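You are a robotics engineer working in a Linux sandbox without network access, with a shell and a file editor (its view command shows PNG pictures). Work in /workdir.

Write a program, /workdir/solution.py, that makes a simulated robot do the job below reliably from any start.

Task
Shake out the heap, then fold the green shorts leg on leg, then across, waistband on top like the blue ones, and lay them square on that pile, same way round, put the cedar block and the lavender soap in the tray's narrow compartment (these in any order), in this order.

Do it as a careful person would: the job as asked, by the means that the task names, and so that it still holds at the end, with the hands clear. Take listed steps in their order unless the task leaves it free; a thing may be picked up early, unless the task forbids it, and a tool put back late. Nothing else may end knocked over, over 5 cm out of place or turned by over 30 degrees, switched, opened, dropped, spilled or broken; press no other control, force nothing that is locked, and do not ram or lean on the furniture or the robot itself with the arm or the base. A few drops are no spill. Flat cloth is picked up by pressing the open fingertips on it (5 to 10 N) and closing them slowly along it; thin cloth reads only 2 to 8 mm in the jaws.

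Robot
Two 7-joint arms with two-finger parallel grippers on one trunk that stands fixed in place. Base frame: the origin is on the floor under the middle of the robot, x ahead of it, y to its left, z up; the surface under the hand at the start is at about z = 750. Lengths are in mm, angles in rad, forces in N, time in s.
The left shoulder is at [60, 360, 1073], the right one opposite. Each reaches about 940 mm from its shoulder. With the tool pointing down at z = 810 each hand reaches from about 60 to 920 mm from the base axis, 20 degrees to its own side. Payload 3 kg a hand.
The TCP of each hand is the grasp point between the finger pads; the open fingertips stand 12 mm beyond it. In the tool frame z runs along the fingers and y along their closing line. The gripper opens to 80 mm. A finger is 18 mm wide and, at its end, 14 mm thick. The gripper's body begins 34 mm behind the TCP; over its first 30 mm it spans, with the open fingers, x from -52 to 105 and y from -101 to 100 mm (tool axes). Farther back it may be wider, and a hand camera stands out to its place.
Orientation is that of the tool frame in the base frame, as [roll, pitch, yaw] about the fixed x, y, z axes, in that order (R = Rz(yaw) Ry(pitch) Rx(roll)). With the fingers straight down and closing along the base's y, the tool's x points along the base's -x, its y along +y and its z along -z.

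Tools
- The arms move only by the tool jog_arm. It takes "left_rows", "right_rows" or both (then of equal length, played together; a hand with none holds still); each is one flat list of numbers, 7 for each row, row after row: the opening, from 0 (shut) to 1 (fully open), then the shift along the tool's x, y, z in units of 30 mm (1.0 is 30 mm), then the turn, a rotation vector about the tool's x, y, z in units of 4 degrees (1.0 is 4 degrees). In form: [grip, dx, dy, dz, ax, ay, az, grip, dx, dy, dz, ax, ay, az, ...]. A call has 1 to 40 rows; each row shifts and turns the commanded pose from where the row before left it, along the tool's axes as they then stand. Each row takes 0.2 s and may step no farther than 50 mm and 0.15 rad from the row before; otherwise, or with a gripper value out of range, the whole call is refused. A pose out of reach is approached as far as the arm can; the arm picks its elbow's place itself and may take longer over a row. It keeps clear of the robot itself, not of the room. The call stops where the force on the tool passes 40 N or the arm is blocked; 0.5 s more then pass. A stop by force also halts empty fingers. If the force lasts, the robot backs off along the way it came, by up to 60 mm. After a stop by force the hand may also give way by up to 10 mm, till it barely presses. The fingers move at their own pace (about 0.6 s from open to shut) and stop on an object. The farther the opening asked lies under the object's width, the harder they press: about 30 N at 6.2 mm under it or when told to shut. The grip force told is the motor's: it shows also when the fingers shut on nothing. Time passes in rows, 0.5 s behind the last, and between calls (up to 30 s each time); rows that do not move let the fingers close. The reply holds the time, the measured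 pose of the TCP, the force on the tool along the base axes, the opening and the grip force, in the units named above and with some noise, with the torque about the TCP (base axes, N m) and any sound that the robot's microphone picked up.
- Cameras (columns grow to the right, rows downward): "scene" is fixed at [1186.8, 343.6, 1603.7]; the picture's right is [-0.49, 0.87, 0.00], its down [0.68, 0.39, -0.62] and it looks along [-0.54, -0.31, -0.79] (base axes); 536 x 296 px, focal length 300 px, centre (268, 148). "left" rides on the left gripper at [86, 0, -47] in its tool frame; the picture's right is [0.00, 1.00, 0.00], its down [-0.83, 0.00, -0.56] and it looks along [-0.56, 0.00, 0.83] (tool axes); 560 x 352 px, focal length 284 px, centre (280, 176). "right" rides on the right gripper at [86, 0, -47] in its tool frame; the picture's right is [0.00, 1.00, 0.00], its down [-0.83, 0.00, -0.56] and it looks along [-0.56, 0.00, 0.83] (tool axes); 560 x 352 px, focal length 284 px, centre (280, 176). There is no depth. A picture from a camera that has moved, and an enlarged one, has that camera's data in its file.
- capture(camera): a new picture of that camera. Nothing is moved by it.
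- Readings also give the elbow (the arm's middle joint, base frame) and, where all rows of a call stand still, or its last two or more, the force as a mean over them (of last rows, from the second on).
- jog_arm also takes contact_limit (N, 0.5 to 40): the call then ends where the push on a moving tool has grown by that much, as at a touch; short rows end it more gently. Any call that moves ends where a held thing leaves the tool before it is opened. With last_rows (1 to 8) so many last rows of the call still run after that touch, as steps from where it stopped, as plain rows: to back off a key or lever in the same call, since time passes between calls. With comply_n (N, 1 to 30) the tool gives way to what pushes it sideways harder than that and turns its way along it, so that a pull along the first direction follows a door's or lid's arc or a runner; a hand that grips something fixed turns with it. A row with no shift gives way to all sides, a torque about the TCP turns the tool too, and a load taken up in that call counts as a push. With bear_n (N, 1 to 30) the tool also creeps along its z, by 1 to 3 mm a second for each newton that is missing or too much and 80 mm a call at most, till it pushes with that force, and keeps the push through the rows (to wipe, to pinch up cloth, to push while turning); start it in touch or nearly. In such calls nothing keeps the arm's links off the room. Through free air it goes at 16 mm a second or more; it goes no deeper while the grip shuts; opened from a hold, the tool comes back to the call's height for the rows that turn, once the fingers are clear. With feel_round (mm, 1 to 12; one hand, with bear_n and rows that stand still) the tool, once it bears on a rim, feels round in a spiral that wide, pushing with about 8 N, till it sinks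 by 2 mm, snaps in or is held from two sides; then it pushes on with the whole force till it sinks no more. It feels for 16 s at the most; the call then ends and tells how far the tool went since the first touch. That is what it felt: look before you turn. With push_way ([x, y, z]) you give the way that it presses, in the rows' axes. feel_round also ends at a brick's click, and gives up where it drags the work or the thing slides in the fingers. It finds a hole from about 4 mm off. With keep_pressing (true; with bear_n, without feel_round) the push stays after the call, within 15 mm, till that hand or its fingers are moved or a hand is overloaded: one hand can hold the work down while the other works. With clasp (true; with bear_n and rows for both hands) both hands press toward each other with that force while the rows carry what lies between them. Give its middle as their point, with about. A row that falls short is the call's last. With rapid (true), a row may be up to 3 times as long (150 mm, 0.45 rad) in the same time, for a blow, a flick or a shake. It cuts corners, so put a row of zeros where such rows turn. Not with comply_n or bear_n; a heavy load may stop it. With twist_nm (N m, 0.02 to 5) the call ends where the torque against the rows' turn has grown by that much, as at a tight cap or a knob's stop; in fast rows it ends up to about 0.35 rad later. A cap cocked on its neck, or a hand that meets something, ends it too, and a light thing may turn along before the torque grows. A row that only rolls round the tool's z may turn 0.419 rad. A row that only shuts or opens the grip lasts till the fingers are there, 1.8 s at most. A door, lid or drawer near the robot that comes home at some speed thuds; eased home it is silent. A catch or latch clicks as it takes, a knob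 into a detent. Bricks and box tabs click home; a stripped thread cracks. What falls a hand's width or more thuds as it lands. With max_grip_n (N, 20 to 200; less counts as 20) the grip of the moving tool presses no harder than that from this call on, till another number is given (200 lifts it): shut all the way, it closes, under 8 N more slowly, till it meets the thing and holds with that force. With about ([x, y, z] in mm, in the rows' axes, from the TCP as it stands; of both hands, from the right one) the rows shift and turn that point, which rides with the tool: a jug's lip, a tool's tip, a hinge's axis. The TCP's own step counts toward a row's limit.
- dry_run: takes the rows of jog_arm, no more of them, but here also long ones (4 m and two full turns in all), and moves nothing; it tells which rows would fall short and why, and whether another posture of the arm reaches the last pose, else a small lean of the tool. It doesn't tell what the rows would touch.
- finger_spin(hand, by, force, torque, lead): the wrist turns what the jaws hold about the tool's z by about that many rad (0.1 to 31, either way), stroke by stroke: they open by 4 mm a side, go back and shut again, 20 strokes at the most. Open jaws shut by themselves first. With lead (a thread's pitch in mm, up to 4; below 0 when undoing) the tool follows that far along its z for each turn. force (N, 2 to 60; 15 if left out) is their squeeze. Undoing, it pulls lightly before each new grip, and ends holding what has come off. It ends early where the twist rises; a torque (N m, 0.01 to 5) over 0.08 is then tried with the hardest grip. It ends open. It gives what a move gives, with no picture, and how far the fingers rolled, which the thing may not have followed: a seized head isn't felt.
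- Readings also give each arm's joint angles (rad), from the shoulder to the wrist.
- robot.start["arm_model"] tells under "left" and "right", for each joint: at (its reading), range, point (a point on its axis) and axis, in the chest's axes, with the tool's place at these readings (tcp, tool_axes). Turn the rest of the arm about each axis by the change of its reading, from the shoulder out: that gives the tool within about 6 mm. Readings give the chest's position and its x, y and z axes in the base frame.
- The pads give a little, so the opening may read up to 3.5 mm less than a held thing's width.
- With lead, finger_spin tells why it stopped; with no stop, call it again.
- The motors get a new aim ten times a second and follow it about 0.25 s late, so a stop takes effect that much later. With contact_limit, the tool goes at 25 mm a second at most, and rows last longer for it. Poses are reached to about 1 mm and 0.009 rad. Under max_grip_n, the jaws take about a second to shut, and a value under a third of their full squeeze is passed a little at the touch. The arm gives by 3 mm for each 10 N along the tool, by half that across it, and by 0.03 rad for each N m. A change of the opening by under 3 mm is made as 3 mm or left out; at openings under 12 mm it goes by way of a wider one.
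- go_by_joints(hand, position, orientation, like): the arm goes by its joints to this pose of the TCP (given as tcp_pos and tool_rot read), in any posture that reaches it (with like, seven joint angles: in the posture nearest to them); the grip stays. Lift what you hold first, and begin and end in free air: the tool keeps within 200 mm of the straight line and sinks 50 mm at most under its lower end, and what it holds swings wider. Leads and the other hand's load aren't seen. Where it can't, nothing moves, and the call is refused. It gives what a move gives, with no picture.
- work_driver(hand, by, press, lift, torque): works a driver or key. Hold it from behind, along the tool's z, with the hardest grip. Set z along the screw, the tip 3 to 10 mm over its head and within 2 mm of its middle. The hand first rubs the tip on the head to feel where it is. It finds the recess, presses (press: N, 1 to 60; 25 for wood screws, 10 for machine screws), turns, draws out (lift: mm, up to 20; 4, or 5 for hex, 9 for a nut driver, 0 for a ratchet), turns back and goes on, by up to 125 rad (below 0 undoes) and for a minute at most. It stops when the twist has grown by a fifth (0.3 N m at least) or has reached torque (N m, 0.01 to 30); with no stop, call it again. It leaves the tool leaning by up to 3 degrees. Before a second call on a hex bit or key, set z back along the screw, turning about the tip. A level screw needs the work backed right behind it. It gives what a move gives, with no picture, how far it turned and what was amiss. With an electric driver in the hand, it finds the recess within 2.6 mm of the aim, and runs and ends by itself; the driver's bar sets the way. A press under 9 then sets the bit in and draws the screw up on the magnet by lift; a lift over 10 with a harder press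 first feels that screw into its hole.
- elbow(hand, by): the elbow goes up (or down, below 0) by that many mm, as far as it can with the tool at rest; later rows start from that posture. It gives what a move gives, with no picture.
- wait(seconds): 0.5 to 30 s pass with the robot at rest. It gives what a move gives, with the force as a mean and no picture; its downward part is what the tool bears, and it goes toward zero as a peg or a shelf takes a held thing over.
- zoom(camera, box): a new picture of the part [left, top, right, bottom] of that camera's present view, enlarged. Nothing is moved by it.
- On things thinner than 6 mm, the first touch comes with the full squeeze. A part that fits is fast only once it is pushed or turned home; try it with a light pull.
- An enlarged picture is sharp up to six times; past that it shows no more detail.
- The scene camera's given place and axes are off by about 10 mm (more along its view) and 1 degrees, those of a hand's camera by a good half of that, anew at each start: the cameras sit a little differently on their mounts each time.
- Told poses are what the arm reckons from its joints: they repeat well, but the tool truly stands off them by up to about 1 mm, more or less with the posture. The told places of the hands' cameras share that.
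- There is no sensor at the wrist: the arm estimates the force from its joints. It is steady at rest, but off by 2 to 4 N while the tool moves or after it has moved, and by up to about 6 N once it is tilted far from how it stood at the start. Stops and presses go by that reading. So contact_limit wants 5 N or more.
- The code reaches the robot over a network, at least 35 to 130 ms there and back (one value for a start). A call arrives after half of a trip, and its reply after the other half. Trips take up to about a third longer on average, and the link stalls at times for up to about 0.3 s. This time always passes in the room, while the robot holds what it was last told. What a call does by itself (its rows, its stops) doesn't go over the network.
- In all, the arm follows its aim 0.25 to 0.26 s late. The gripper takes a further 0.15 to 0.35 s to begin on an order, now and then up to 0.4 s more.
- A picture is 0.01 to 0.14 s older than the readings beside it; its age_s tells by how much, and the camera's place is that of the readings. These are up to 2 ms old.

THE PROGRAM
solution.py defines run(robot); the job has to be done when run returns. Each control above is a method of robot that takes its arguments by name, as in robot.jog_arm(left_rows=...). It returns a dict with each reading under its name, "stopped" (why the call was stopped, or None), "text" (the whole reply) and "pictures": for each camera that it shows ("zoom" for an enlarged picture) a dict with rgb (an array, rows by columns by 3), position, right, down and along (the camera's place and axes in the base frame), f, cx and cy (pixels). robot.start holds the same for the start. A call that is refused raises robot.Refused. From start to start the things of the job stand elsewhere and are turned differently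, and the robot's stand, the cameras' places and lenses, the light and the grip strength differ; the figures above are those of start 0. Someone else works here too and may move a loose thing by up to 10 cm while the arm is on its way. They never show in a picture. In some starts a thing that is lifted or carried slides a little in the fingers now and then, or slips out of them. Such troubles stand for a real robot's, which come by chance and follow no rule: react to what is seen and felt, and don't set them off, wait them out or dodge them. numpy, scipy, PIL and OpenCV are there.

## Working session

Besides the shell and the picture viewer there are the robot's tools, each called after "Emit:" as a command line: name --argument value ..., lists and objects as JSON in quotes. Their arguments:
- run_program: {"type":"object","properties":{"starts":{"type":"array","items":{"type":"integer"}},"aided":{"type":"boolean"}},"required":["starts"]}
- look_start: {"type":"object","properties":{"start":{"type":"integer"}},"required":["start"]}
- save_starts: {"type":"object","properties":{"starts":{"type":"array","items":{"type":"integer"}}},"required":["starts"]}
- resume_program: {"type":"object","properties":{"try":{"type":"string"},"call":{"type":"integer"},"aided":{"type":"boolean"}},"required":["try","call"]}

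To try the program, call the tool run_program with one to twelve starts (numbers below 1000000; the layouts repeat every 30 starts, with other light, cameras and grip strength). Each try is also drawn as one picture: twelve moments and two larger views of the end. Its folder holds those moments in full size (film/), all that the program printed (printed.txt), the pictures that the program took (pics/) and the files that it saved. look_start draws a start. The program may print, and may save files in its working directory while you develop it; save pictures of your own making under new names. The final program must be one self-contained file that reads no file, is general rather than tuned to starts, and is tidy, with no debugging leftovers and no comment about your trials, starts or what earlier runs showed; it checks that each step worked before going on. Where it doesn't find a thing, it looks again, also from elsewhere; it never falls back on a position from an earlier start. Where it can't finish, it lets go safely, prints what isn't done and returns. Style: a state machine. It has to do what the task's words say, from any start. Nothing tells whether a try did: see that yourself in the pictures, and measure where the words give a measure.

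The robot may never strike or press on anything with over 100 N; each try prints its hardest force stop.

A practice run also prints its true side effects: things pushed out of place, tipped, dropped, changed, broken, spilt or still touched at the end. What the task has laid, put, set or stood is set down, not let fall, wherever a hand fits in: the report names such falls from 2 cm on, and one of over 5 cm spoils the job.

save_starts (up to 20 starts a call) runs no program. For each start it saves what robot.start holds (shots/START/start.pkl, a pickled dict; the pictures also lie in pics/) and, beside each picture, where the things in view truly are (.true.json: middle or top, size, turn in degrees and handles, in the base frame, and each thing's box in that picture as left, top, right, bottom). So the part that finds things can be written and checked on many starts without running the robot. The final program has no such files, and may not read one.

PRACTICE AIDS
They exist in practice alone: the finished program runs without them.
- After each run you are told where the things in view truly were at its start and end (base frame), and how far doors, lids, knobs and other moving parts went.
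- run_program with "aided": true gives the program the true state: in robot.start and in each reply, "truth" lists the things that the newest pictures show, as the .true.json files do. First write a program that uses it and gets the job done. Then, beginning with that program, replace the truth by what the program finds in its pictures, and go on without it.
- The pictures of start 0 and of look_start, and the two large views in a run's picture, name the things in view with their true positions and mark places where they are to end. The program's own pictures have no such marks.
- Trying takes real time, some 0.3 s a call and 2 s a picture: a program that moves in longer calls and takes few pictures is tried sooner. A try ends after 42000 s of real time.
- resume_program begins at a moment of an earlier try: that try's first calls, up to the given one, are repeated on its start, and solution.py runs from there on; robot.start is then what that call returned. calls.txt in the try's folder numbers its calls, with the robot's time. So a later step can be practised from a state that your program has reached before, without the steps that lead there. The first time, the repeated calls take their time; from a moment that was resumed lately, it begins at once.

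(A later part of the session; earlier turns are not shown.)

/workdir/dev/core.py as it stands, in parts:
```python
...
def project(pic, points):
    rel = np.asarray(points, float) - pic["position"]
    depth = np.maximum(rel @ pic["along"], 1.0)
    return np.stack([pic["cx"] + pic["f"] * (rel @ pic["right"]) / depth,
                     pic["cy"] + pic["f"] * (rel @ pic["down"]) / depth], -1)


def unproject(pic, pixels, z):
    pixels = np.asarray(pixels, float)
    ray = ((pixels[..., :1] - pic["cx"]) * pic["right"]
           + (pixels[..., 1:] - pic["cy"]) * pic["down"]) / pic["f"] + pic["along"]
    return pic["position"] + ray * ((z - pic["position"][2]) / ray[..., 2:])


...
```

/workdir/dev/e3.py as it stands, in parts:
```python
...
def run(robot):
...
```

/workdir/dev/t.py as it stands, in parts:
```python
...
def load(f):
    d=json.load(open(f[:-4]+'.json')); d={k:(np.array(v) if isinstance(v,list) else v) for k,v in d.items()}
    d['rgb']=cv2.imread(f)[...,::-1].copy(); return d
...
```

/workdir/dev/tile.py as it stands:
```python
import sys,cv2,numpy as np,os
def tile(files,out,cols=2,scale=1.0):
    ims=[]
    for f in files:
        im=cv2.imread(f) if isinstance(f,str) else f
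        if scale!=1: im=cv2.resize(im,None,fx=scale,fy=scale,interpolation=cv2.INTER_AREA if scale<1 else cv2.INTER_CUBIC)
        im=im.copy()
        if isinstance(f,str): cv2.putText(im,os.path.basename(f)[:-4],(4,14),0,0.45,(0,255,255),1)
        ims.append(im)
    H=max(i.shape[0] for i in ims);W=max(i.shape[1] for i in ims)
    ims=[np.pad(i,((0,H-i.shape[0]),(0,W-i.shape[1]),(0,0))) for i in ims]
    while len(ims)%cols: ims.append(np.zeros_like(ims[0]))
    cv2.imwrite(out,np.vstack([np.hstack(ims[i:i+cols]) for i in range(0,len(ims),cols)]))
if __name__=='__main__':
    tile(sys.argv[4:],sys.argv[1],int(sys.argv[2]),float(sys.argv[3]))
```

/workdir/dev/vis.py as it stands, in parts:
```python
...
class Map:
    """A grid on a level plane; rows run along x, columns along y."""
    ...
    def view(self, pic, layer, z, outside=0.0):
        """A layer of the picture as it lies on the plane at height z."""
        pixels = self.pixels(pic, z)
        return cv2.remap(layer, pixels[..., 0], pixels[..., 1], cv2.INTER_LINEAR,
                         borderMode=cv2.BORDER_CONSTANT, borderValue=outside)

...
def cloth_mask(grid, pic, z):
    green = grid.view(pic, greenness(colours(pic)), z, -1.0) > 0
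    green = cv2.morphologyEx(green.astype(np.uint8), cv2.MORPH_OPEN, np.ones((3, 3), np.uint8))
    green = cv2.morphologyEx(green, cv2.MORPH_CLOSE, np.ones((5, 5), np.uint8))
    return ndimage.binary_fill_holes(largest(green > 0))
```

View /workdir/dev/v.png

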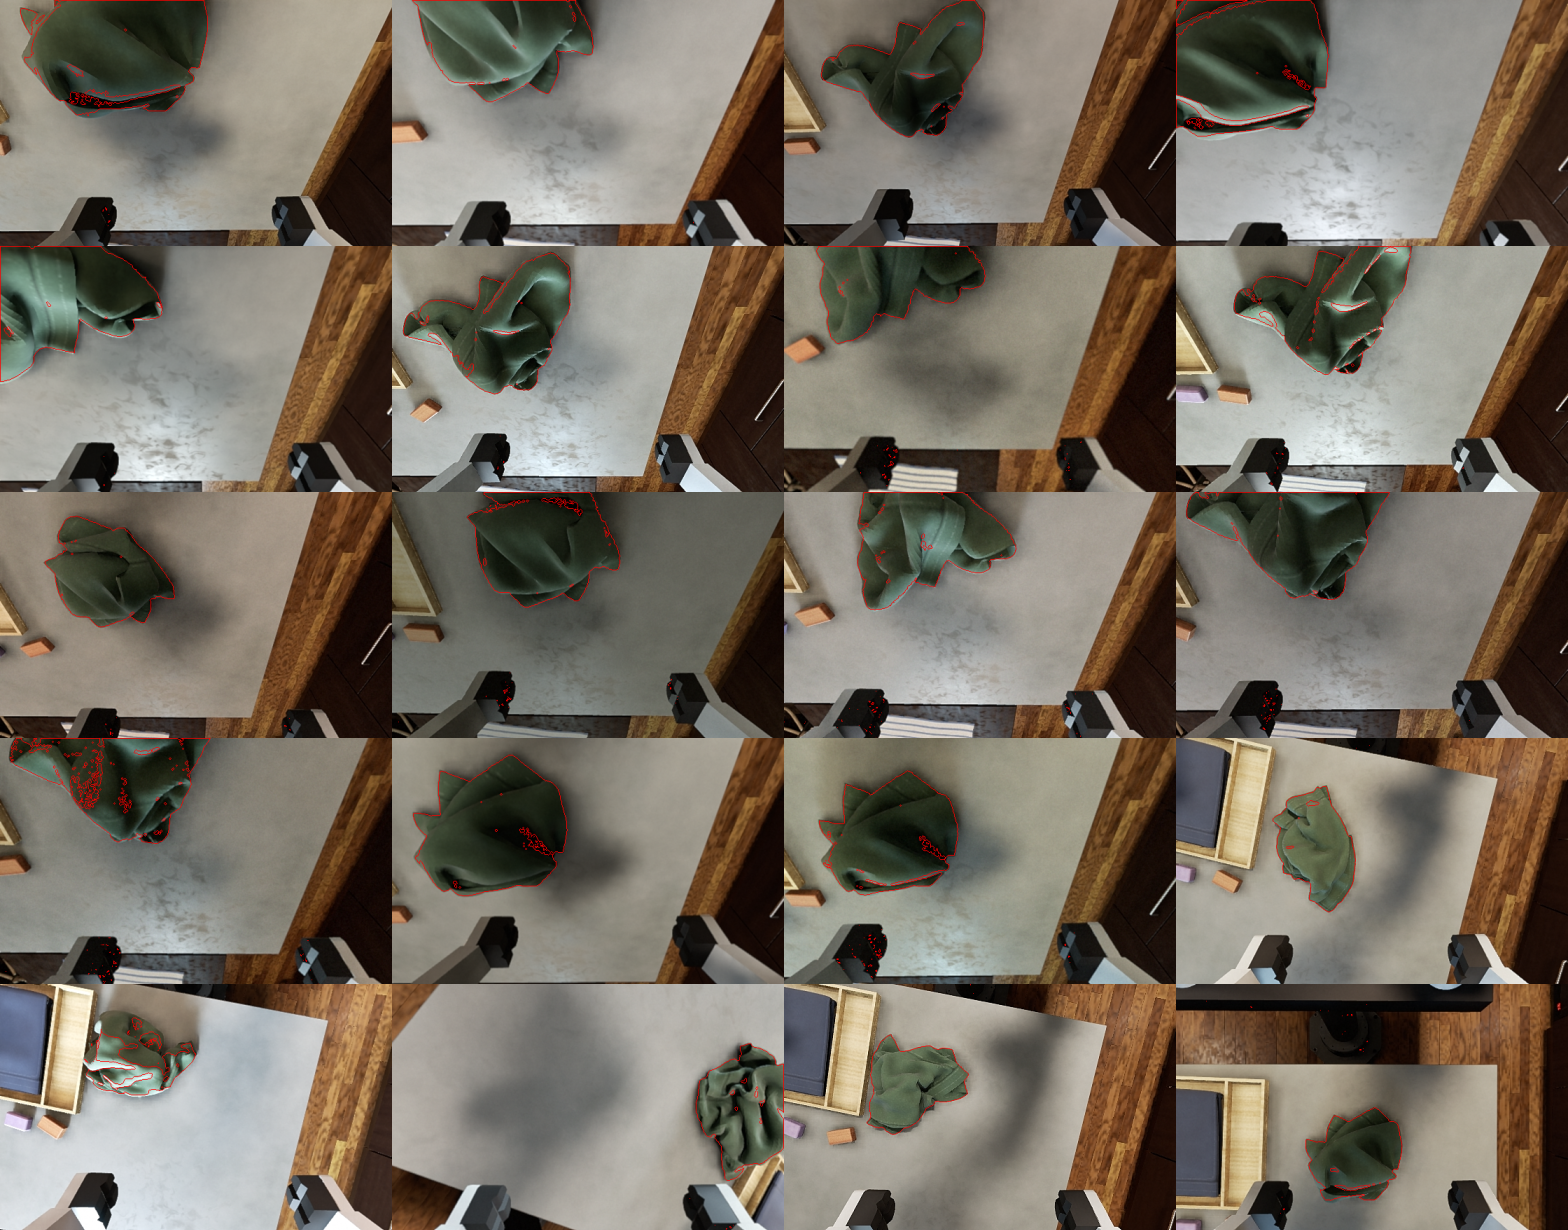

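Emit:
run_program --starts '[0,1,2,3,4,6,7,9,11,12,14,16]' --aided true

```text
start 0: the program ran to its end; ended at 110 s after 58 calls; force stops 1, the hardest at 88 N; side effects: none; picture: runs/006_start0/film.png
truly, at the start (base frame, mm): green shorts middle [586.0, 105.0, 781.0], its own corners (two of the hem, then the upper outer ends) [[633.0, 90.0, 751.0], [623.0, 213.0, 751.0], [514.0, 226.0, 755.0], [488.0, 66.0, 752.0]], the middle of its top edge [561.0, 175.0, 751.0], 19% lying open; cedar block middle [776.0, -199.0, 761.0], turned -108.0 degrees; tray's narrow compartment top [552.0, -178.0, 756.0], turned -92.0 degrees; lavender soap middle [777.0, -335.0, 762.0], turned -93.0 degrees; folded blue shorts middle [545.0, -392.0, 780.0], turned -92.0 degrees; pine linen tray middle [545.0, -347.0, 762.0], turned -92.0 degrees; folded blue shorts middle [528.0, -402.0, 764.0], turned -93.0 degrees
truly, at the end (base frame, mm): green shorts middle [535.0, 55.0, 767.0], its own corners (two of the hem, then the upper outer ends) [[468.0, -108.0, 752.0], [422.0, 286.0, 753.0], [418.0, 11.0, 797.0], [771.0, -49.0, 763.0]], the middle of its top edge [582.0, -38.0, 759.0], 40% lying open; cedar block middle [776.0, -199.0, 761.0], turned -108.0 degrees; tray's narrow compartment top [552.0, -178.0, 756.0], turned -92.0 degrees; lavender soap middle [777.0, -335.0, 762.0], turned -93.0 degrees; folded blue shorts middle [545.0, -392.0, 780.0], turned -92.0 degrees; folded blue shorts middle [527.0, -402.0, 764.0], turned -93.0 degrees; pine linen tray middle [545.0, -347.0, 762.0], turned -92.0 degrees

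start 1: the program ran to its end; ended at 90 s after 50 calls; force stops 0; side effects: none; picture: runs/006_start1/film.png
truly, at the start (base frame, mm): green shorts middle [576.0, 117.0, 781.0], its own corners (two of the hem, then the upper outer ends) [[530.0, 158.0, 751.0], [550.0, 50.0, 751.0], [561.0, 39.0, 783.0], [470.0, 115.0, 752.0]], the middle of its top edge [610.0, 37.0, 807.0], 22% lying open; cedar block middle [778.0, -206.0, 761.0], turned -113.0 degrees; tray's narrow compartment top [556.0, -186.0, 756.0], turned -90.0 degrees; lavender soap middle [781.0, -307.0, 762.0], turned -97.0 degrees; folded blue shorts middle [555.0, -400.0, 780.0], turned -90.0 degrees; pine linen tray middle [555.0, -355.0, 762.0], turned -90.0 degrees; folded blue shorts middle [539.0, -412.0, 764.0], turned -91.0 degrees
truly, at the end (base frame, mm): green shorts middle [744.0, 348.0, 782.0], its own corners (two of the hem, then the upper outer ends) [[677.0, 398.0, 753.0], [682.0, 202.0, 763.0], [731.0, 193.0, 769.0], [749.0, 418.0, 811.0]], the middle of its top edge [792.0, 259.0, 798.0], 17% lying open; cedar block middle [778.0, -206.0, 761.0], turned -113.0 degrees; tray's narrow compartment top [556.0, -186.0, 756.0], turned -90.0 degrees; lavender soap middle [781.0, -307.0, 762.0], turned -97.0 degrees; folded blue shorts middle [555.0, -400.0, 780.0], turned -90.0 degrees; folded blue shorts middle [539.0, -412.0, 764.0], turned -91.0 degrees; pine linen tray middle [555.0, -355.0, 762.0], turned -90.0 degrees

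start 2: the program ran to its end; ended at 99 s after 50 calls; force stops 0; side effects: linen tray was pushed out of place; picture: runs/006_start2/film.png
truly, at the start (base frame, mm): green shorts middle [574.0, 115.0, 781.0], its own corners (two of the hem, then the upper outer ends) [[527.0, 129.0, 751.0], [537.0, 7.0, 751.0], [646.0, -6.0, 755.0], [672.0, 154.0, 752.0]], the middle of its top edge [599.0, 44.0, 751.0], 19% lying open; cedar block middle [770.0, -140.0, 761.0], turned -85.0 degrees; tray's narrow compartment top [545.0, -226.0, 756.0], turned -91.0 degrees; lavender soap middle [772.0, -308.0, 762.0], turned -61.0 degrees; pine linen tray middle [543.0, -395.0, 762.0], turned -91.0 degrees; folded blue shorts middle [544.0, -440.0, 780.0], turned -90.0 degrees; folded blue shorts middle [527.0, -452.0, 764.0], turned -91.0 degrees
truly, at the end (base frame, mm): green shorts middle [670.0, 95.0, 757.0], its own corners (two of the hem, then the upper outer ends) [[394.0, -65.0, 753.0], [746.0, -8.0, 774.0], [826.0, 368.0, 759.0], [845.0, -3.0, 763.0]], the middle of its top edge [829.0, 179.0, 755.0], 53% lying open; cedar block middle [771.0, -140.0, 761.0], turned -86.0 degrees; tray's narrow compartment top [478.0, -134.0, 756.0], turned -84.0 degrees; lavender soap middle [772.0, -308.0, 762.0], turned -61.0 degrees; folded blue shorts middle [476.0, -353.0, 780.0], turned -85.0 degrees; folded blue shorts middle [469.0, -358.0, 764.0], turned -84.0 degrees; pine linen tray middle [496.0, -302.0, 762.0], turned -84.0 degrees

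start 3: the program ran to its end; ended at 77 s after 41 calls; force stops 0; side effects: none; picture: runs/006_start3/film.png
truly, at the start (base frame, mm): green shorts middle [584.0, 103.0, 781.0], its own corners (two of the hem, then the upper outer ends) [[630.0, 62.0, 751.0], [610.0, 169.0, 751.0], [600.0, 181.0, 783.0], [690.0, 105.0, 752.0]], the middle of its top edge [550.0, 183.0, 807.0], 22% lying open; cedar block middle [792.0, -179.0, 761.0], turned -70.0 degrees; tray's narrow compartment top [550.0, -181.0, 756.0], turned -90.0 degrees; lavender soap middle [797.0, -331.0, 762.0], turned -102.0 degrees; folded blue shorts middle [551.0, -395.0, 780.0], turned -89.0 degrees; pine linen tray middle [550.0, -350.0, 762.0], turned -90.0 degrees; folded blue shorts middle [535.0, -407.0, 764.0], turned -91.0 degrees
truly, at the end (base frame, mm): green shorts middle [546.0, 448.0, 759.0], its own corners (two of the hem, then the upper outer ends) [[745.0, 416.0, 761.0], [366.0, 431.0, 775.0], [506.0, 564.0, 656.0], [707.0, 458.0, 751.0]], the middle of its top edge [595.0, 523.0, 678.0], 30% lying open; cedar block middle [792.0, -179.0, 761.0], turned -70.0 degrees; tray's narrow compartment top [550.0, -181.0, 756.0], turned -90.0 degrees; lavender soap middle [797.0, -331.0, 762.0], turned -102.0 degrees; folded blue shorts middle [551.0, -395.0, 780.0], turned -89.0 degrees; folded blue shorts middle [535.0, -407.0, 764.0], turned -91.0 degrees; pine linen tray middle [550.0, -350.0, 762.0], turned -90.0 degrees

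start 4: the program ran to its end; ended at 69 s after 33 calls; force stops 0; side effects: none; picture: runs/006_start4/film.png
truly, at the start (base frame, mm): green shorts middle [576.0, 117.0, 781.0], its own corners (two of the hem, then the upper outer ends) [[530.0, 158.0, 751.0], [550.0, 50.0, 751.0], [561.0, 39.0, 783.0], [470.0, 115.0, 752.0]], the middle of its top edge [610.0, 37.0, 807.0], 22% lying open; cedar block middle [753.0, -202.0, 761.0], turned -86.0 degrees; tray's narrow compartment top [528.0, -178.0, 756.0], turned -88.0 degrees; lavender soap middle [777.0, -324.0, 762.0], turned -96.0 degrees; folded blue shorts middle [537.0, -391.0, 780.0], turned -87.0 degrees; pine linen tray middle [534.0, -347.0, 762.0], turned -88.0 degrees; folded blue shorts middle [522.0, -402.0, 764.0], turned -89.0 degrees
truly, at the end (base frame, mm): green shorts middle [554.0, 455.0, 766.0], its own corners (two of the hem, then the upper outer ends) [[658.0, 403.0, 751.0], [404.0, 452.0, 787.0], [591.0, 535.0, 788.0], [740.0, 406.0, 756.0]], the middle of its top edge [675.0, 368.0, 796.0], 28% lying open; cedar block middle [753.0, -202.0, 761.0], turned -86.0 degrees; tray's narrow compartment top [528.0, -178.0, 756.0], turned -88.0 degrees; lavender soap middle [777.0, -324.0, 762.0], turned -96.0 degrees; folded blue shorts middle [537.0, -391.0, 780.0], turned -87.0 degrees; folded blue shorts middle [522.0, -402.0, 764.0], turned -89.0 degrees; pine linen tray middle [534.0, -347.0, 762.0], turned -88.0 degrees

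start 6: the program ran to its end; ended at 115 s after 50 calls; force stops 0; side effects: none; picture: runs/006_start6/film.png
truly, at the start (base frame, mm): green shorts middle [586.0, 105.0, 781.0], its own corners (two of the hem, then the upper outer ends) [[633.0, 90.0, 751.0], [623.0, 213.0, 751.0], [514.0, 226.0, 755.0], [488.0, 66.0, 752.0]], the middle of its top edge [561.0, 175.0, 751.0], 19% lying open; cedar block middle [768.0, -153.0, 761.0], turned -82.0 degrees; tray's narrow compartment top [550.0, -181.0, 756.0], turned -90.0 degrees; lavender soap middle [800.0, -297.0, 762.0], turned -70.0 degrees; folded blue shorts middle [551.0, -395.0, 780.0], turned -89.0 degrees; pine linen tray middle [550.0, -350.0, 762.0], turned -90.0 degrees; folded blue shorts middle [535.0, -406.0, 764.0], turned -91.0 degrees
truly, at the end (base frame, mm): green shorts middle [512.0, 210.0, 759.0], its own corners (two of the hem, then the upper outer ends) [[698.0, 28.0, 754.0], [612.0, 410.0, 751.0], [500.0, 368.0, 769.0], [477.0, 17.0, 764.0]], the middle of its top edge [488.0, 174.0, 772.0], 65% lying open; cedar block middle [768.0, -153.0, 761.0], turned -82.0 degrees; tray's narrow compartment top [550.0, -181.0, 756.0], turned -90.0 degrees; lavender soap middle [800.0, -297.0, 762.0], turned -70.0 degrees; folded blue shorts middle [551.0, -395.0, 780.0], turned -89.0 degrees; folded blue shorts middle [535.0, -406.0, 764.0], turned -91.0 degrees; pine linen tray middle [550.0, -350.0, 762.0], turned -90.0 degrees

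start 7: the program crashed; ended at 78 s after 41 calls; force stops 0; side effects: shorts on the floor; picture: runs/006_start7/film.png
truly, at the start (base frame, mm): green shorts middle [584.0, 103.0, 781.0], its own corners (two of the hem, then the upper outer ends) [[630.0, 62.0, 751.0], [610.0, 169.0, 751.0], [600.0, 181.0, 783.0], [690.0, 105.0, 752.0]], the middle of its top edge [550.0, 183.0, 807.0], 22% lying open; cedar block middle [783.0, -171.0, 761.0], turned -120.0 degrees; tray's narrow compartment top [550.0, -181.0, 756.0], turned -90.0 degrees; lavender soap middle [773.0, -325.0, 762.0], turned -90.0 degrees; folded blue shorts middle [551.0, -395.0, 780.0], turned -89.0 degrees; pine linen tray middle [550.0, -350.0, 762.0], turned -90.0 degrees; folded blue shorts middle [535.0, -407.0, 764.0], turned -91.0 degrees
truly, at the end (base frame, mm): cedar block middle [783.0, -171.0, 761.0], turned -120.0 degrees; tray's narrow compartment top [550.0, -181.0, 756.0], turned -90.0 degrees; lavender soap middle [773.0, -325.0, 762.0], turned -90.0 degrees; folded blue shorts middle [551.0, -395.0, 780.0], turned -89.0 degrees; folded blue shorts middle [535.0, -407.0, 764.0], turned -91.0 degrees; pine linen tray middle [550.0, -350.0, 762.0], turned -90.0 degrees
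Traceback (most recent call last):
  File "solution.py", line 416, in run
    t=truth(A.last); C=np.array(t['own_corners'])[:,:2]; N=np.array(t['neck'][:2])
                                ~^^^^^^^^^^^^^^^
TypeError: 'NoneType' object is not subscriptable

start 9: the program crashed; ended at 88 s after 41 calls; force stops 0; side effects: shorts on the floor; picture: runs/006_start9/film.png
truly, at the start (base frame, mm): green shorts middle [586.0, 105.0, 781.0], its own corners (two of the hem, then the upper outer ends) [[633.0, 90.0, 751.0], [623.0, 213.0, 751.0], [514.0, 226.0, 755.0], [488.0, 66.0, 752.0]], the middle of its top edge [561.0, 175.0, 751.0], 19% lying open; cedar block middle [798.0, -137.0, 761.0], turned -70.0 degrees; tray's narrow compartment top [543.0, -224.0, 756.0], turned -93.0 degrees; lavender soap middle [784.0, -300.0, 762.0], turned -84.0 degrees; folded blue shorts middle [535.0, -438.0, 780.0], turned -92.0 degrees; pine linen tray middle [536.0, -393.0, 762.0], turned -93.0 degrees; folded blue shorts middle [518.0, -448.0, 764.0], turned -93.0 degrees
truly, at the end (base frame, mm): cedar block middle [798.0, -137.0, 761.0], turned -70.0 degrees; tray's narrow compartment top [543.0, -224.0, 756.0], turned -93.0 degrees; lavender soap middle [784.0, -300.0, 762.0], turned -84.0 degrees; folded blue shorts middle [535.0, -438.0, 780.0], turned -92.0 degrees; pine linen tray middle [536.0, -393.0, 762.0], turned -93.0 degrees; folded blue shorts middle [518.0, -448.0, 764.0], turned -93.0 degrees
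Traceback (most recent call last):
  File "solution.py", line 416, in run
    t=truth(A.last); C=np.array(t['own_corners'])[:,:2]; N=np.array(t['neck'][:2])
                                ~^^^^^^^^^^^^^^^
TypeError: 'NoneType' object is not subscriptable

start 11: the program crashed; ended at 65 s after 33 calls; force stops 0; side effects: shorts on the floor; picture: runs/006_start11/film.png
truly, at the start (base frame, mm): green shorts middle [574.0, 115.0, 781.0], its own corners (two of the hem, then the upper outer ends) [[527.0, 129.0, 751.0], [537.0, 7.0, 751.0], [646.0, -6.0, 755.0], [672.0, 154.0, 752.0]], the middle of its top edge [599.0, 44.0, 751.0], 19% lying open; cedar block middle [788.0, -157.0, 761.0], turned -112.0 degrees; tray's narrow compartment top [538.0, -193.0, 756.0], turned -89.0 degrees; lavender soap middle [795.0, -305.0, 762.0], turned -84.0 degrees; folded blue shorts middle [543.0, -406.0, 780.0], turned -88.0 degrees; folded blue shorts middle [527.0, -417.0, 764.0], turned -90.0 degrees; pine linen tray middle [541.0, -362.0, 762.0], turned -89.0 degrees
truly, at the end (base frame, mm): cedar block middle [788.0, -157.0, 761.0], turned -112.0 degrees; tray's narrow compartment top [538.0, -193.0, 756.0], turned -89.0 degrees; lavender soap middle [795.0, -305.0, 762.0], turned -84.0 degrees; folded blue shorts middle [543.0, -406.0, 780.0], turned -88.0 degrees; folded blue shorts middle [527.0, -417.0, 764.0], turned -90.0 degrees; pine linen tray middle [541.0, -362.0, 762.0], turned -89.0 degrees
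Traceback (most recent call last):
  File "solution.py", line 416, in run
    t=truth(A.last); C=np.array(t['own_corners'])[:,:2]; N=np.array(t['neck'][:2])
                                ~^^^^^^^^^^^^^^^
TypeError: 'NoneType' object is not subscriptable

start 12: the program ran to its end; ended at 129 s after 58 calls; force stops 0; side effects: none; picture: runs/006_start12/film.png
truly, at the start (base frame, mm): green shorts middle [584.0, 103.0, 781.0], its own corners (two of the hem, then the upper outer ends) [[630.0, 62.0, 751.0], [610.0, 169.0, 751.0], [600.0, 181.0, 783.0], [690.0, 105.0, 752.0]], the middle of its top edge [550.0, 183.0, 807.0], 22% lying open; cedar block middle [765.0, -128.0, 761.0], turned -66.0 degrees; tray's narrow compartment top [534.0, -219.0, 756.0], turned -91.0 degrees; lavender soap middle [777.0, -263.0, 762.0], turned -77.0 degrees; folded blue shorts middle [534.0, -433.0, 780.0], turned -90.0 degrees; pine linen tray middle [533.0, -388.0, 762.0], turned -91.0 degrees; folded blue shorts middle [517.0, -445.0, 764.0], turned -91.0 degrees
truly, at the end (base frame, mm): green shorts middle [607.0, 22.0, 769.0], its own corners (two of the hem, then the upper outer ends) [[687.0, 79.0, 776.0], [706.0, 60.0, 754.0], [679.0, -76.0, 787.0], [432.0, -23.0, 798.0]], the middle of its top edge [502.0, -26.0, 801.0], 34% lying open; cedar block middle [765.0, -128.0, 761.0], turned -66.0 degrees; tray's narrow compartment top [534.0, -219.0, 756.0], turned -91.0 degrees; lavender soap middle [777.0, -263.0, 762.0], turned -77.0 degrees; folded blue shorts middle [534.0, -433.0, 780.0], turned -90.0 degrees; pine linen tray middle [533.0, -388.0, 762.0], turned -91.0 degrees; folded blue shorts middle [517.0, -445.0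, 764.0], turned -91.0 degrees

start 14: the program ran to its end; ended at 99 s after 50 calls; force stops 3, the hardest at 122 N; side effects: none; picture: runs/006_start14/film.png
truly, at the start (base frame, mm): green shorts middle [576.0, 117.0, 781.0], its own corners (two of the hem, then the upper outer ends) [[530.0, 158.0, 751.0], [550.0, 50.0, 751.0], [561.0, 39.0, 783.0], [470.0, 115.0, 752.0]], the middle of its top edge [610.0, 37.0, 807.0], 22% lying open; cedar block middle [786.0, -152.0, 761.0], turned -102.0 degrees; tray's narrow compartment top [540.0, -220.0, 756.0], turned -89.0 degrees; lavender soap middle [782.0, -263.0, 762.0], turned -94.0 degrees; folded blue shorts middle [545.0, -434.0, 780.0], turned -88.0 degrees; pine linen tray middle [543.0, -389.0, 762.0], turned -89.0 degrees; folded blue shorts middle [529.0, -444.0, 764.0], turned -90.0 degrees
truly, at the end (base frame, mm): green shorts middle [829.0, 272.0, 771.0], its own corners (two of the hem, then the upper outer ends) [[872.0, 354.0, 751.0], [858.0, 129.0, 752.0], [789.0, 127.0, 751.0], [834.0, 353.0, 755.0]], the middle of its top edge [775.0, 276.0, 752.0], 31% lying open; cedar block middle [797.0, -194.0, 761.0], turned -150.0 degrees; tray's narrow compartment top [540.0, -220.0, 756.0], turned -89.0 degrees; lavender soap middle [782.0, -263.0, 762.0], turned -94.0 degrees; folded blue shorts middle [545.0, -433.0, 780.0], turned -88.0 degrees; pine linen tray middle [543.0, -389.0, 762.0], turned -89.0 degrees; folded blue shorts middle [529.0, -444.0, 764.0], turned -90.0 degrees

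start 16: the program ran to its end; ended at 100 s after 58 calls; force stops 0; side effects: shorts on the floor; picture: runs/006_start16/film.png
truly, at the start (base frame, mm): green shorts middle [574.0, 115.0, 781.0], its own corners (two of the hem, then the upper outer ends) [[527.0, 130.0, 751.0], [537.0, 7.0, 751.0], [646.0, -6.0, 755.0], [672.0, 154.0, 752.0]], the middle of its top edge [599.0, 45.0, 751.0], 19% lying open; cedar block middle [772.0, -137.0, 761.0], turned -71.0 degrees; tray's narrow compartment top [550.0, -196.0, 756.0], turned -90.0 degrees; lavender soap middle [788.0, -279.0, 762.0], turned -76.0 degrees; pine linen tray middle [551.0, -365.0, 762.0], turned -90.0 degrees; folded blue shorts middle [552.0, -410.0, 780.0], turned -89.0 degrees; folded blue shorts middle [536.0, -421.0, 764.0], turned -90.0 degrees
truly, at the end (base frame, mm): cedar block middle [772.0, -137.0, 761.0], turned -71.0 degrees; tray's narrow compartment top [550.0, -196.0, 756.0], turned -90.0 degrees; lavender soap middle [788.0, -279.0, 762.0], turned -76.0 degrees; folded blue shorts middle [552.0, -410.0, 780.0], turned -89.0 degrees; folded blue shorts middle [536.0, -421.0, 764.0], turned -90.0 degrees; pine linen tray middle [551.0, -365.0, 762.0], turned -90.0 degrees
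```

```bash
cd /workdir; for d in runs/006*; do echo $d $(grep -h "^variant" $d/log.txt) $(grep -h "r\]" $d/log.txt | tail -1 | cut -c1-30); grep -h NEAREST $d/log.txt | tr '\n' ' '; echo; done
```

```text
runs/006_start0 variant 8 [55 109.2s 2653r] lookWW L(620
NEAREST [135.  34.  64. 170.] 7.3 NEAREST [132. 444. 313.  37.] 3.1 NEAREST [270.  30. 390. 495.] 4.7 NEAREST [101. 481. 302.  33.] 8.8 
runs/006_start1 variant 7 [47 90.2s 2287r] lookWW L(621
NEAREST [105. 210. 224. 133.] 10.3 NEAREST [341.  49.  38. 362.] 8.4 NEAREST [  9. 466. 225. 171.] 4.6 
runs/006_start11 variant 5 [30 64.5s 1885r] lookHH L(619
NEAREST [118. 225. 234. 100.] 9.0 NEAREST [417. 105. 231. 365.] 2.9 NEAREST [ 24. 393. 377. 134.] 6.8 
runs/006_start12 variant 2 [55 129.0s 3081r] lookWW L(619
NEAREST [177.  75.  59. 153.] 6.9 NEAREST [ 16. 402. 315. 226.] 3.3 NEAREST [554.  22.  94. 356.] 4.2 NEAREST [ 19. 525. 327. 165.] 7.5 
runs/006_start14 variant 7 [47 98.5s 2630r] lookWW L(624
NEAREST [107. 212. 225. 138.] 6.6 NEAREST [319.  36. 126. 367.] 6.6 NEAREST [ 65. 359. 413. 157.] 6.6 
runs/006_start16 variant 0 [55 99.8s 2369r] lookWW L(622
NEAREST [107. 211. 218.  88.] 8.6 NEAREST [420.  67.  62. 359.] 4.3 NEAREST [ 56. 373. 283.  29.] 9.4 NEAREST [266.  14. 236. 376.] 3.1 
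runs/006_start2 variant 1 [47 98.8s 2704r] lookWW L(620
NEAREST [119. 225. 232.  98.] 8.1 NEAREST [369.  33.  29. 326.] 7.0 NEAREST [ 22. 289. 515. 382.] 7.0 
runs/006_start3 variant 6 [38 76.4s 2395r] lookHH L(619
NEAREST [172.  70.  55. 150.] 7.8 NEAREST [ 41. 382. 302. 224.] 4.7 NEAREST [457.  49. 182. 282.] 7.3 NEAREST [ 66. 374. 282.  91.] 4.7 
runs/006_start4 variant 1 [30 68.4s 1886r] lookHH L(619
NEAREST [ 99. 202. 217. 126.] 8.5 NEAREST [350.  18.  64. 331.] 7.4 NEAREST [119.  77.  88. 144.] 7.8 
runs/006_start6 variant 7 [47 115.0s 2667r] lookWW L(621
NEAREST [142.  40.  66. 179.] 6.1 NEAREST [ 41. 457. 328. 129.] 6.8 NEAREST [496.  27. 109. 403.] 3.8 
runs/006_start7 variant 6 [38 77.5s 2298r] lookHH L(620
NEAREST [175.  69.  58. 155.] 10.6 NEAREST [ 52. 387. 290. 223.] 4.9 NEAREST [460.  47. 205. 378.] 9.9 NEAREST [ 22. 378. 271.  61.] 4.2 
runs/006_start9 variant 8 [38 87.6s 2683r] lookHH L(619
NEAREST [139.  41.  65. 175.] 3.5 NEAREST [117. 467. 372. 169.] 8.6 NEAREST [388.  83. 187. 350.] 4.5 NEAREST [ 91. 430. 434. 269.] 4.8 
```

```bash
cd /workdir; grep -v "capture\|zoom" runs/006_start0/log.txt | cut -c1-330 | sed -n '1,60p'
```

```text
variant 8
[1 1.8s 2r] start L(540 329 1080) g80.1 f(0 -1 1) R(500 -260 1080) g80.1 f(-1 0 -1) | 633 90 751 / 623 213 751 / 514 226 755 / 488 66 752 / 561 175 751 0.19 861.0 
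tip left [574. 233.] [574. 211.] 86
[3 3.2s 4r] hand0 L(574 211 866) g60.1 f(-2 -0 1) R(500 -260 1081) g80.1 f(-1 1 2) | 633 90 751 / 623 213 751 / 514 226 755 / 488 66 752 / 561 175 751 0.19 861.0 
[4 4.4s 25r] hand0 L(574 211 771) g60.1 f(-0 0 2) R(500 -260 1080) g80.1 f(-0 1 1) | 633 90 751 / 620 213 751 / 514 226 752 / 488 66 752 / 561 175 751 0.19 863.0 
[5 8.8s 194r] hand0 L(575 211 770) g7.3 f(0 -1 9) R(500 -260 1080) g80.1 f(0 1 0) | 633 90 751 / 603 214 751 / 516 227 752 / 488 66 752 / 561 174 751 0.18 862.0 
NEAREST [135.  34.  64. 170.] 7.3
[6 11.8s 296r] hand0 L(499 -21 1456) g4.2 f(-1 -1 -2) R(500 -260 1080) g80.1 f(-0 -0 0) | 545 -64 843 / 524 -21 1405 / 540 -7 1057 / 501 -194 892 / 422 -68 982 0.13 1457.0 
[7 13.6s 344r] hand0 L(499 -21 1455) g4.2 f(0 0 -2) R(500 -260 1080) g80.1 f(0 0 1) | 561 35 846 / 526 -19 1405 / 530 23 1059 / 474 -88 873 / 392 11 991 0.11 1456.0 
[8 17.6s 456r] hand0 L(500 309 1086) g4.2 f(-0 -0 -0) R(500 -260 1080) g80.1 f(0 -0 1) | 558 73 751 / 513 323 1032 / 502 284 757 / 465 -62 757 / 440 122 752 0.26 1087.0 
tip right [472. -53.] [477. -31.] -107
[10 19.3s 507r] hand1 L(500 309 1087) g4.2 f(-1 -0 -1) R(477 -32 866) g60.1 f(1 1 0) | 558 73 751 / 513 323 1033 / 502 284 757 / 465 -62 757 / 440 122 752 0.26 1087.0 
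[11 20.5s 541r] hand1 L(500 308 1087) g4.2 f(-1 -0 -1) R(477 -32 772) g60.1 f(1 1 -0) | 558 73 751 / 513 322 1033 / 502 284 757 / 466 -64 754 / 440 122 752 0.26 1087.0 
[12 23.9s 647r] hand1 L(500 308 1086) g4.2 f(-0 -1 -1) R(478 -31 766) g3.1 f(-0 -1 7) | 558 73 751 / 513 322 1033 / 489 282 758 / 449 -54 762 / 439 118 752 0.25 1087.0 
NEAREST [132. 444. 313.  37.] 3.1
[13 26.1s 724r] hand1 L(500 310 1086) g79.6 f(-0 -0 0) R(478 -31 766) g3.1 f(-0 -1 8) | 558 73 751 / 501 371 752 / 490 283 753 / 449 -54 762 / 438 118 752 0.34 807.0 
[14 28.9s 800r] hand1 L(500 419 1077) g79.6 f(0 -1 1) R(502 168 1456) g3.1 f(2 0 -3) | 514 296 1011 / 492 281 855 / 550 101 1154 / 507 131 1422 / 583 110 1239 0.12 1464.0 
[15 30.7s 841r] hand1 L(500 419 1077) g79.6 f(-1 -0 1) R(502 168 1457) g3.1 f(1 1 -4) | 539 265 1005 / 492 279 856 / 507 86 1155 / 499 130 1423 / 540 81 1234 0.13 1465.0 
[16 34.1s 916r] hand1 L(500 419 1077) g79.6 f(-0 -0 0) R(500 -161 1087) g3.1 f(0 1 -2) | 589 -44 752 / 518 222 753 / 388 -168 784 / 472 -189 1065 / 442 -215 870 0.35 1092.0 
tip left [496. 229.] [492. 208.] 82
[18 35.7s 956r] hand2 L(490 208 862) g59.5 f(0 -1 0) R(500 -161 1086) g3.1 f(-2 2 -2) | 589 -44 752 / 518 222 753 / 389 -168 785 / 472 -188 1065 / 441 -216 870 0.35 1092.0 
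[19 36.9s 987r] hand2 L(492 208 767) g59.5 f(-1 0 3) R(500 -161 1087) g3.1 f(-0 2 -2) | 589 -44 752 / 518 223 751 / 389 -168 785 / 472 -188 1065 / 441 -215 870 0.35 1092.0 
[20 41.1s 1100r] hand2 L(492 207 767) g4.7 f(-1 -2 5) R(500 -161 1087) g3.1 f(-0 2 -2) | 589 -44 752 / 511 224 751 / 387 -168 784 / 472 -188 1065 / 440 -215 870 0.33 1092.0 
NEAREST [270.  30. 390. 495.] 4.7
[21 42.9s 1160r] hand2 L(492 207 767) g4.7 f(-1 -2 5) R(500 -161 1087) g79.8 f(-1 1 -0) | 590 -45 752 / 511 224 751 / 383 -166 779 / 441 -272 791 / 450 -229 782 0.38 828.0 
[22 46.0s 1267r] hand2 L(499 -18 1459) g4.4 f(-1 -0 -2) R(500 -260 1077) g79.8 f(-1 -0 0) | 503 -92 870 / 521 -6 1441 / 461 -2 1085 / 514 -235 927 / 423 -111 1013 0.15 1472.0 
[23 47.8s 1316r] hand2 L(500 -18 1458) g4.4 f(-1 -0 -2) R(500 -261 1077) g79.8 f(-1 0 1) | 503 0 864 / 521 -5 1439 / 526 47 1093 / 460 -118 895 / 433 8 1008 0.12 1470.0 
[24 51.8s 1426r] hand2 L(499 310 1087) g4.2 f(-1 -0 -0) R(500 -260 1077) g79.8 f(-1 1 0) | 477 53 752 / 517 326 1066 / 469 255 752 / 455 -71 752 / 444 102 751 0.25 1098.0 
tip right [454. -66.] [465. -46.] -122
[26 53.5s 1468r] hand3 L(499 311 1087) g4.2 f(-0 0 -1) R(464 -47 863) g59.8 f(-1 -1 1) | 477 53 752 / 517 327 1066 / 469 255 752 / 455 -71 752 / 444 102 751 0.25 1097.0 
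[27 54.7s 1494r] hand3 L(499 310 1087) g4.2 f(-0 -0 -1) R(464 -46 769) g59.8 f(-2 1 2) | 477 53 752 / 516 325 1066 / 469 255 752 / 457 -74 751 / 444 102 751 0.25 1098.0 
[28 62.9s 1723r] hand3 L(499 310 1087) g4.2 f(-1 -0 -1) R(466 -47 765) g8.8 f(1 -0 7) | 477 53 752 / 517 325 1066 / 469 255 752 / 441 -64 752 / 444 102 751 0.25 1097.0 
NEAREST [101. 481. 302.  33.] 8.8
[29 66.4s 1835r] HH L(759 471 1287) g3.9 f(-1 -4 -1) R(759 -130 1286) g3.1 f(0 4 -2) | 856 88 903 / 781 488 1266 / 721 106 1075 / 758 -137 1233 / 771 3 1091 0.22 1300.0 
[30 69.7s 1920r] HH L(761 470 1286) g3.9 f(0 -5 -0) R(760 -130 1286) g3.1 f(1 5 -2) | 738 62 880 / 783 487 1266 / 652 105 1103 / 749 -138 1235 / 705 2 1100 0.2 1299.0 
[32 73.6s 2025r] HH L(349 469 818) g3.9 f(1 -4 -0) R(350 -128 819) g3.1 f(-1 3 -0) | 727 71 754 / 367 486 793 / 445 100 751 / 381 -138 781 / 458 10 752 0.57 832.0 
[33 75.9s 2082r] HH L(349 470 817) g64.2 f(-1 -1 -1) R(349 -130 818) g64.5 f(-1 1 0) | 723 67 758 / 350 499 759 / 445 100 751 / 350 -121 752 / 458 10 752 0.58 793.0 
[34 77.9s 2107r] lookHH L(619 452 1197) g80.1 f(-1 -0 -1) R(600 -132 1198) g80.1 f(1 0 -0) | 723 67 758 / 350 499 759 / 445 100 751 / 350 -121 752 / 458 10 752 0.58 793.0 
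[38 79.8s 2111r] lookHH L(619 104 1189) g80.1 f(1 -1 0) R(499 -334 1097) g80.1 f(-0 -0 0) | 723 67 758 / 350 499 759 / 445 100 751 / 350 -121 752 / 458 10 752 0.58 793.0 
{'left': (array([441.0850745 ,  71.14391991]), -81.78079075110094, array([ 0., -0.])), 'right': (array([361.63864127, -94.3065171 ]), 50.49689250573556, array([0., 0.]))}
[42 81.7s 2115r] WW L(599 380 1047) g80.1 f(0 -1 0) R(500 -332 1097) g80.1 f(0 0 -0) | 723 67 758 / 350 499 759 / 445 100 751 / 350 -121 752 / 458 10 752 0.58 793.0 
[43 84.1s 2117r] WW L(442 72 864) g55.9 f(-1 -1 1) R(360 -95 864) g55.9 f(-1 0 -1) | 723 67 758 / 350 499 759 / 445 100 751 / 350 -121 752 / 458 10 752 0.58 793.0 
[44 85.5s 2133r] WW L(443 73 785) g55.9 f(1 1 0) R(361 -94 786) g55.4 f(-0 1 1) | 722 68 759 / 350 499 759 / 445 100 751 / 349 -121 752 / 457 9 752 0.58 792.0 stops so far: 1, the hardest at 88 N stopped in row 3 (right hand): the force on the tool passed its limit at 88 N (the readings are from after the stop); the commanded po
[45 93.7s 2370r] WW L(442 72 767) g2.6 f(-2 -2 7) R(361 -93 767) g1.8 f(0 -1 7) | 721 69 762 / 350 499 759 / 445 101 751 / 350 -116 752 / 458 9 752 0.57 792.0 stops so far: 1, the hardest at 88 N
[46 96.3s 2433r] WW L(474 272 1179) g0.0 f(-1 0 -1) R(453 -14 1178) g1.8 f(0 0 -0) | 427 -101 798 / 409 316 755 / 432 -77 769 / 389 -3 1121 / 411 -35 932 0.22 1169.0 stops so far: 1, the hardest at 88 N stopped in row 9 (left hand): the held thing left the tool; the commanded pose is now the measured one
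[47 98.5s 2482r] WW L(474 272 1177) g0.0 f(-0 1 -0) R(456 -16 1176) g1.8 f(1 0 -4) | 427 -60 785 / 409 298 755 / 458 -22 760 / 396 -22 1115 / 431 -24 928 0.21 1168.0 stops so far: 1, the hardest at 88 N
[49 103.4s 2590r] WW L(800 349 785) g0.0 f(-0 -0 0) R(799 12 785) g1.8 f(-1 -0 1) | 468 -108 752 / 422 286 753 / 419 10 798 / 773 -52 762 / 583 -37 759 0.39 818.0 stops so far: 1, the hardest at 88 N
[50 104.8s 2625r] WW L(800 349 785) g63.7 f(0 -1 0) R(800 12 786) g63.4 f(-0 -0 1) | 468 -108 752 / 422 286 753 / 418 11 797 / 771 -49 763 / 582 -38 759 0.4 817.0 stops so far: 1, the hardest at 88 N
[51 106.6s 2649r] lookWW L(620 451 1198) g79.8 f(0 -1 -1) R(601 -129 1198) g79.6 f(1 -0 -1) | 468 -108 752 / 422 286 753 / 418 11 797 / 771 -49 763 / 582 -38 759 0.4 817.0 stops so far: 1, the hardest at 88 N
[55 109.2s 2653r] lookWW L(620 109 1193) g79.8 f(0 -0 1) R(500 -327 1100) g79.6 f(0 1 0) | 468 -108 752 / 422 286 753 / 418 11 797 / 771 -49 763 / 582 -38 759 0.4 817.0 stops so far: 1, the hardest at 88 N
```

```bash
cd /workdir; for s in 1 2 3 4 6 7 9 11 12 14 16; do echo "== $s"; grep  "r\] HH" runs/006_start$s/log.txt | head -2 | sed 's/|[^a-zA-Z]*/| /' | cut -c1-230; done
```

```text
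== 1
[21 46.8s 1311r] HH L(760 470 1287) g4.6 f(-1 -2 -1) R(762 -126 1287) g6.5 f(0 0 -0) | 
[22 50.0s 1401r] HH L(761 470 1286) g4.6 f(-1 -1 0) R(762 -126 1286) g6.5 f(1 2 -2) | 
== 2
[21 52.8s 1474r] HH L(541 252 923) g0.0 f(0 -2 1) R(527 -150 1143) g5.9 f(-1 -1 -0) | stopped in row 4 (left hand): the held thing left the tool; the commanded pose is now the measured one
[22 55.1s 1540r] HH L(540 252 924) g0.0 f(-0 1 3) R(526 -150 1144) g5.9 f(0 0 -0) | 
== 3
[29 62.9s 2035r] HH L(765 467 1287) g6.8 f(-2 3 -0) R(763 -127 1287) g1.8 f(-1 1 1) | stopped in row 14 (right hand): the held thing left the tool; the commanded pose is now the measured one
[30 66.3s 2144r] HH L(765 467 1287) g6.8 f(-1 3 -4) R(762 -127 1287) g0.0 f(-2 -1 3) | 
== 4
[21 54.9s 1525r] HH L(761 470 1286) g7.4 f(-1 -4 -2) R(760 -130 1290) g0.0 f(-1 1 1) | 
[22 58.2s 1621r] HH L(761 470 1286) g7.4 f(2 -3 -5) R(759 -129 1290) g0.0 f(-0 -1 -1) | 
== 6
[21 64.3s 1694r] HH L(759 471 1287) g3.8 f(-0 -2 -2) R(762 -128 1288) g5.2 f(1 3 -0) | 
[22 67.8s 1793r] HH L(759 471 1288) g3.8 f(1 -2 -2) R(761 -127 1288) g3.9 f(2 1 -1) | 
== 7
[29 61.5s 1831r] HH L(762 458 1287) g6.1 f(0 -24 -2) R(760 -120 1286) g4.2 f(-0 21 -3) | 
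[30 64.6s 1934r] HH L(763 458 1286) g6.1 f(2 -22 -2) R(760 -120 1286) g4.2 f(-0 21 -1) | 
== 9
[29 71.2s 2190r] HH L(760 457 1289) g4.5 f(-1 -19 1) R(761 -120 1287) g4.5 f(2 20 -3) | 
[30 74.6s 2314r] HH L(760 457 1288) g4.5 f(-1 -17 0) R(760 -120 1287) g4.5 f(1 20 -2) | 
== 11
[21 50.4s 1467r] HH L(760 465 1287) g4.7 f(1 -8 -2) R(759 -128 1289) g2.5 f(1 8 0) | 
[22 53.8s 1558r] HH L(760 465 1287) g4.7 f(2 -8 -2) R(761 -129 1288) g2.5 f(-0 6 -1) | 
== 12
[29 83.5s 2284r] HH L(759 470 1288) g3.6 f(-1 -1 0) R(761 -129 1287) g3.6 f(2 0 0) | 
[30 86.8s 2359r] HH L(759 470 1287) g3.6 f(-1 -2 -1) R(761 -129 1287) g3.6 f(0 -1 -0) | 
== 14
[21 51.6s 1519r] HH L(760 471 1288) g0.0 f(-1 1 -0) R(760 -128 1288) g4.3 f(-1 -1 -1) | stopped in row 14 (left hand): the held thing left the tool; the commanded pose is now the measured one
[22 55.5s 1645r] HH L(760 471 1288) g0.0 f(-1 1 0) R(760 -128 1288) g4.3 f(-1 -1 -2) | 
== 16
[29 60.0s 1999r] HH L(760 466 1288) g7.8 f(-1 -5 -2) R(759 -127 1288) g3.1 f(-0 4 2) | 
[30 63.2s 2089r] HH L(761 466 1287) g7.8 f(-1 -5 -3) R(760 -128 1288) g3.1 f(0 4 3) | 
```

```bash
cd /workdir; cat > dev/show.py <<'E'
import sys,pickle,glob,os;sys.path.insert(0,'/workdir/dev')
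from tile import tile
exec(open('/workdir/dev/core.py').read()); exec(open('/workdir/dev/vis.py').read())
def pics(run,tag='',cam=None):
    out=[]
    for f in sorted(glob.glob(f'/workdir/runs/{run}/p[0-9]*.pkl')):
        d=pickle.load(open(f,'rb')); d['name']=run.split('start')[-1]+':'+os.path.basename(f)[1:4]+' '+d['tag']
        if d['tag'].startswith(tag) and (cam is None or d['cam']==cam): out.append(d)
    return out
def runs(n): return sorted([os.path.basename(r) for r in glob.glob(f'/workdir/runs/{n:03d}_start*')],key=lambda s:int(s.split('start')[1].split('_')[0]))
def shorts(d):
    for x in d['truth'] or []:
        if x['name']=='green shorts': return x
def draw(d,G=None,z=755,mask=False,marks=True):
    p=d['pic']; im=(G.view(p,p['rgb'],z) if G else p['rgb'])[...,::-1].copy()
    if mask and G:
        m=cloth_mask(G,p,z); cv2.drawContours(im,cv2.findContours(m.astype('u1'),cv2.RETR_LIST,cv2.CHAIN_APPROX_NONE)[0],-1,(0,0,255),1)
    t=shorts(d)
    if t and marks:
        for n,c in zip('HHWWN',t['own_corners']+[t['neck']]):
            uv=project(p,c)
            if G: uv=((unproject(p,uv,z)[:2]-G.origin)/G.cell)[::-1]
            if np.abs(uv).max()>1e4: continue
            u,v=uv.round().astype(int); cv2.circle(im,(u,v),2,(255,0,255),-1); cv2.putText(im,n,(u+3,v-3),0,.4,(255,255,0),1)
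    cv2.putText(im,d['name']+(f" {t['lies_open']}" if t else ''),(3,12),0,.42,(0,255,255),1)
    return im
E
python3 - <<'E'
exec(open('/workdir/dev/show.py').read())
G=Map(280,1000,-280,580,2.2); ims=[]
for r in runs(6):
    d=pics(r,'lookHH','left')[1]; ims.append(draw(d,G))
for r in runs(6):
    d=pics(r,'lookWW','left')
    if d and r[-2:] in('t6','t2','12','14'): ims.append(draw(d[1],G))
tile(ims,'/workdir/dev/v.png',4)
E
```

```text
(no output)
```

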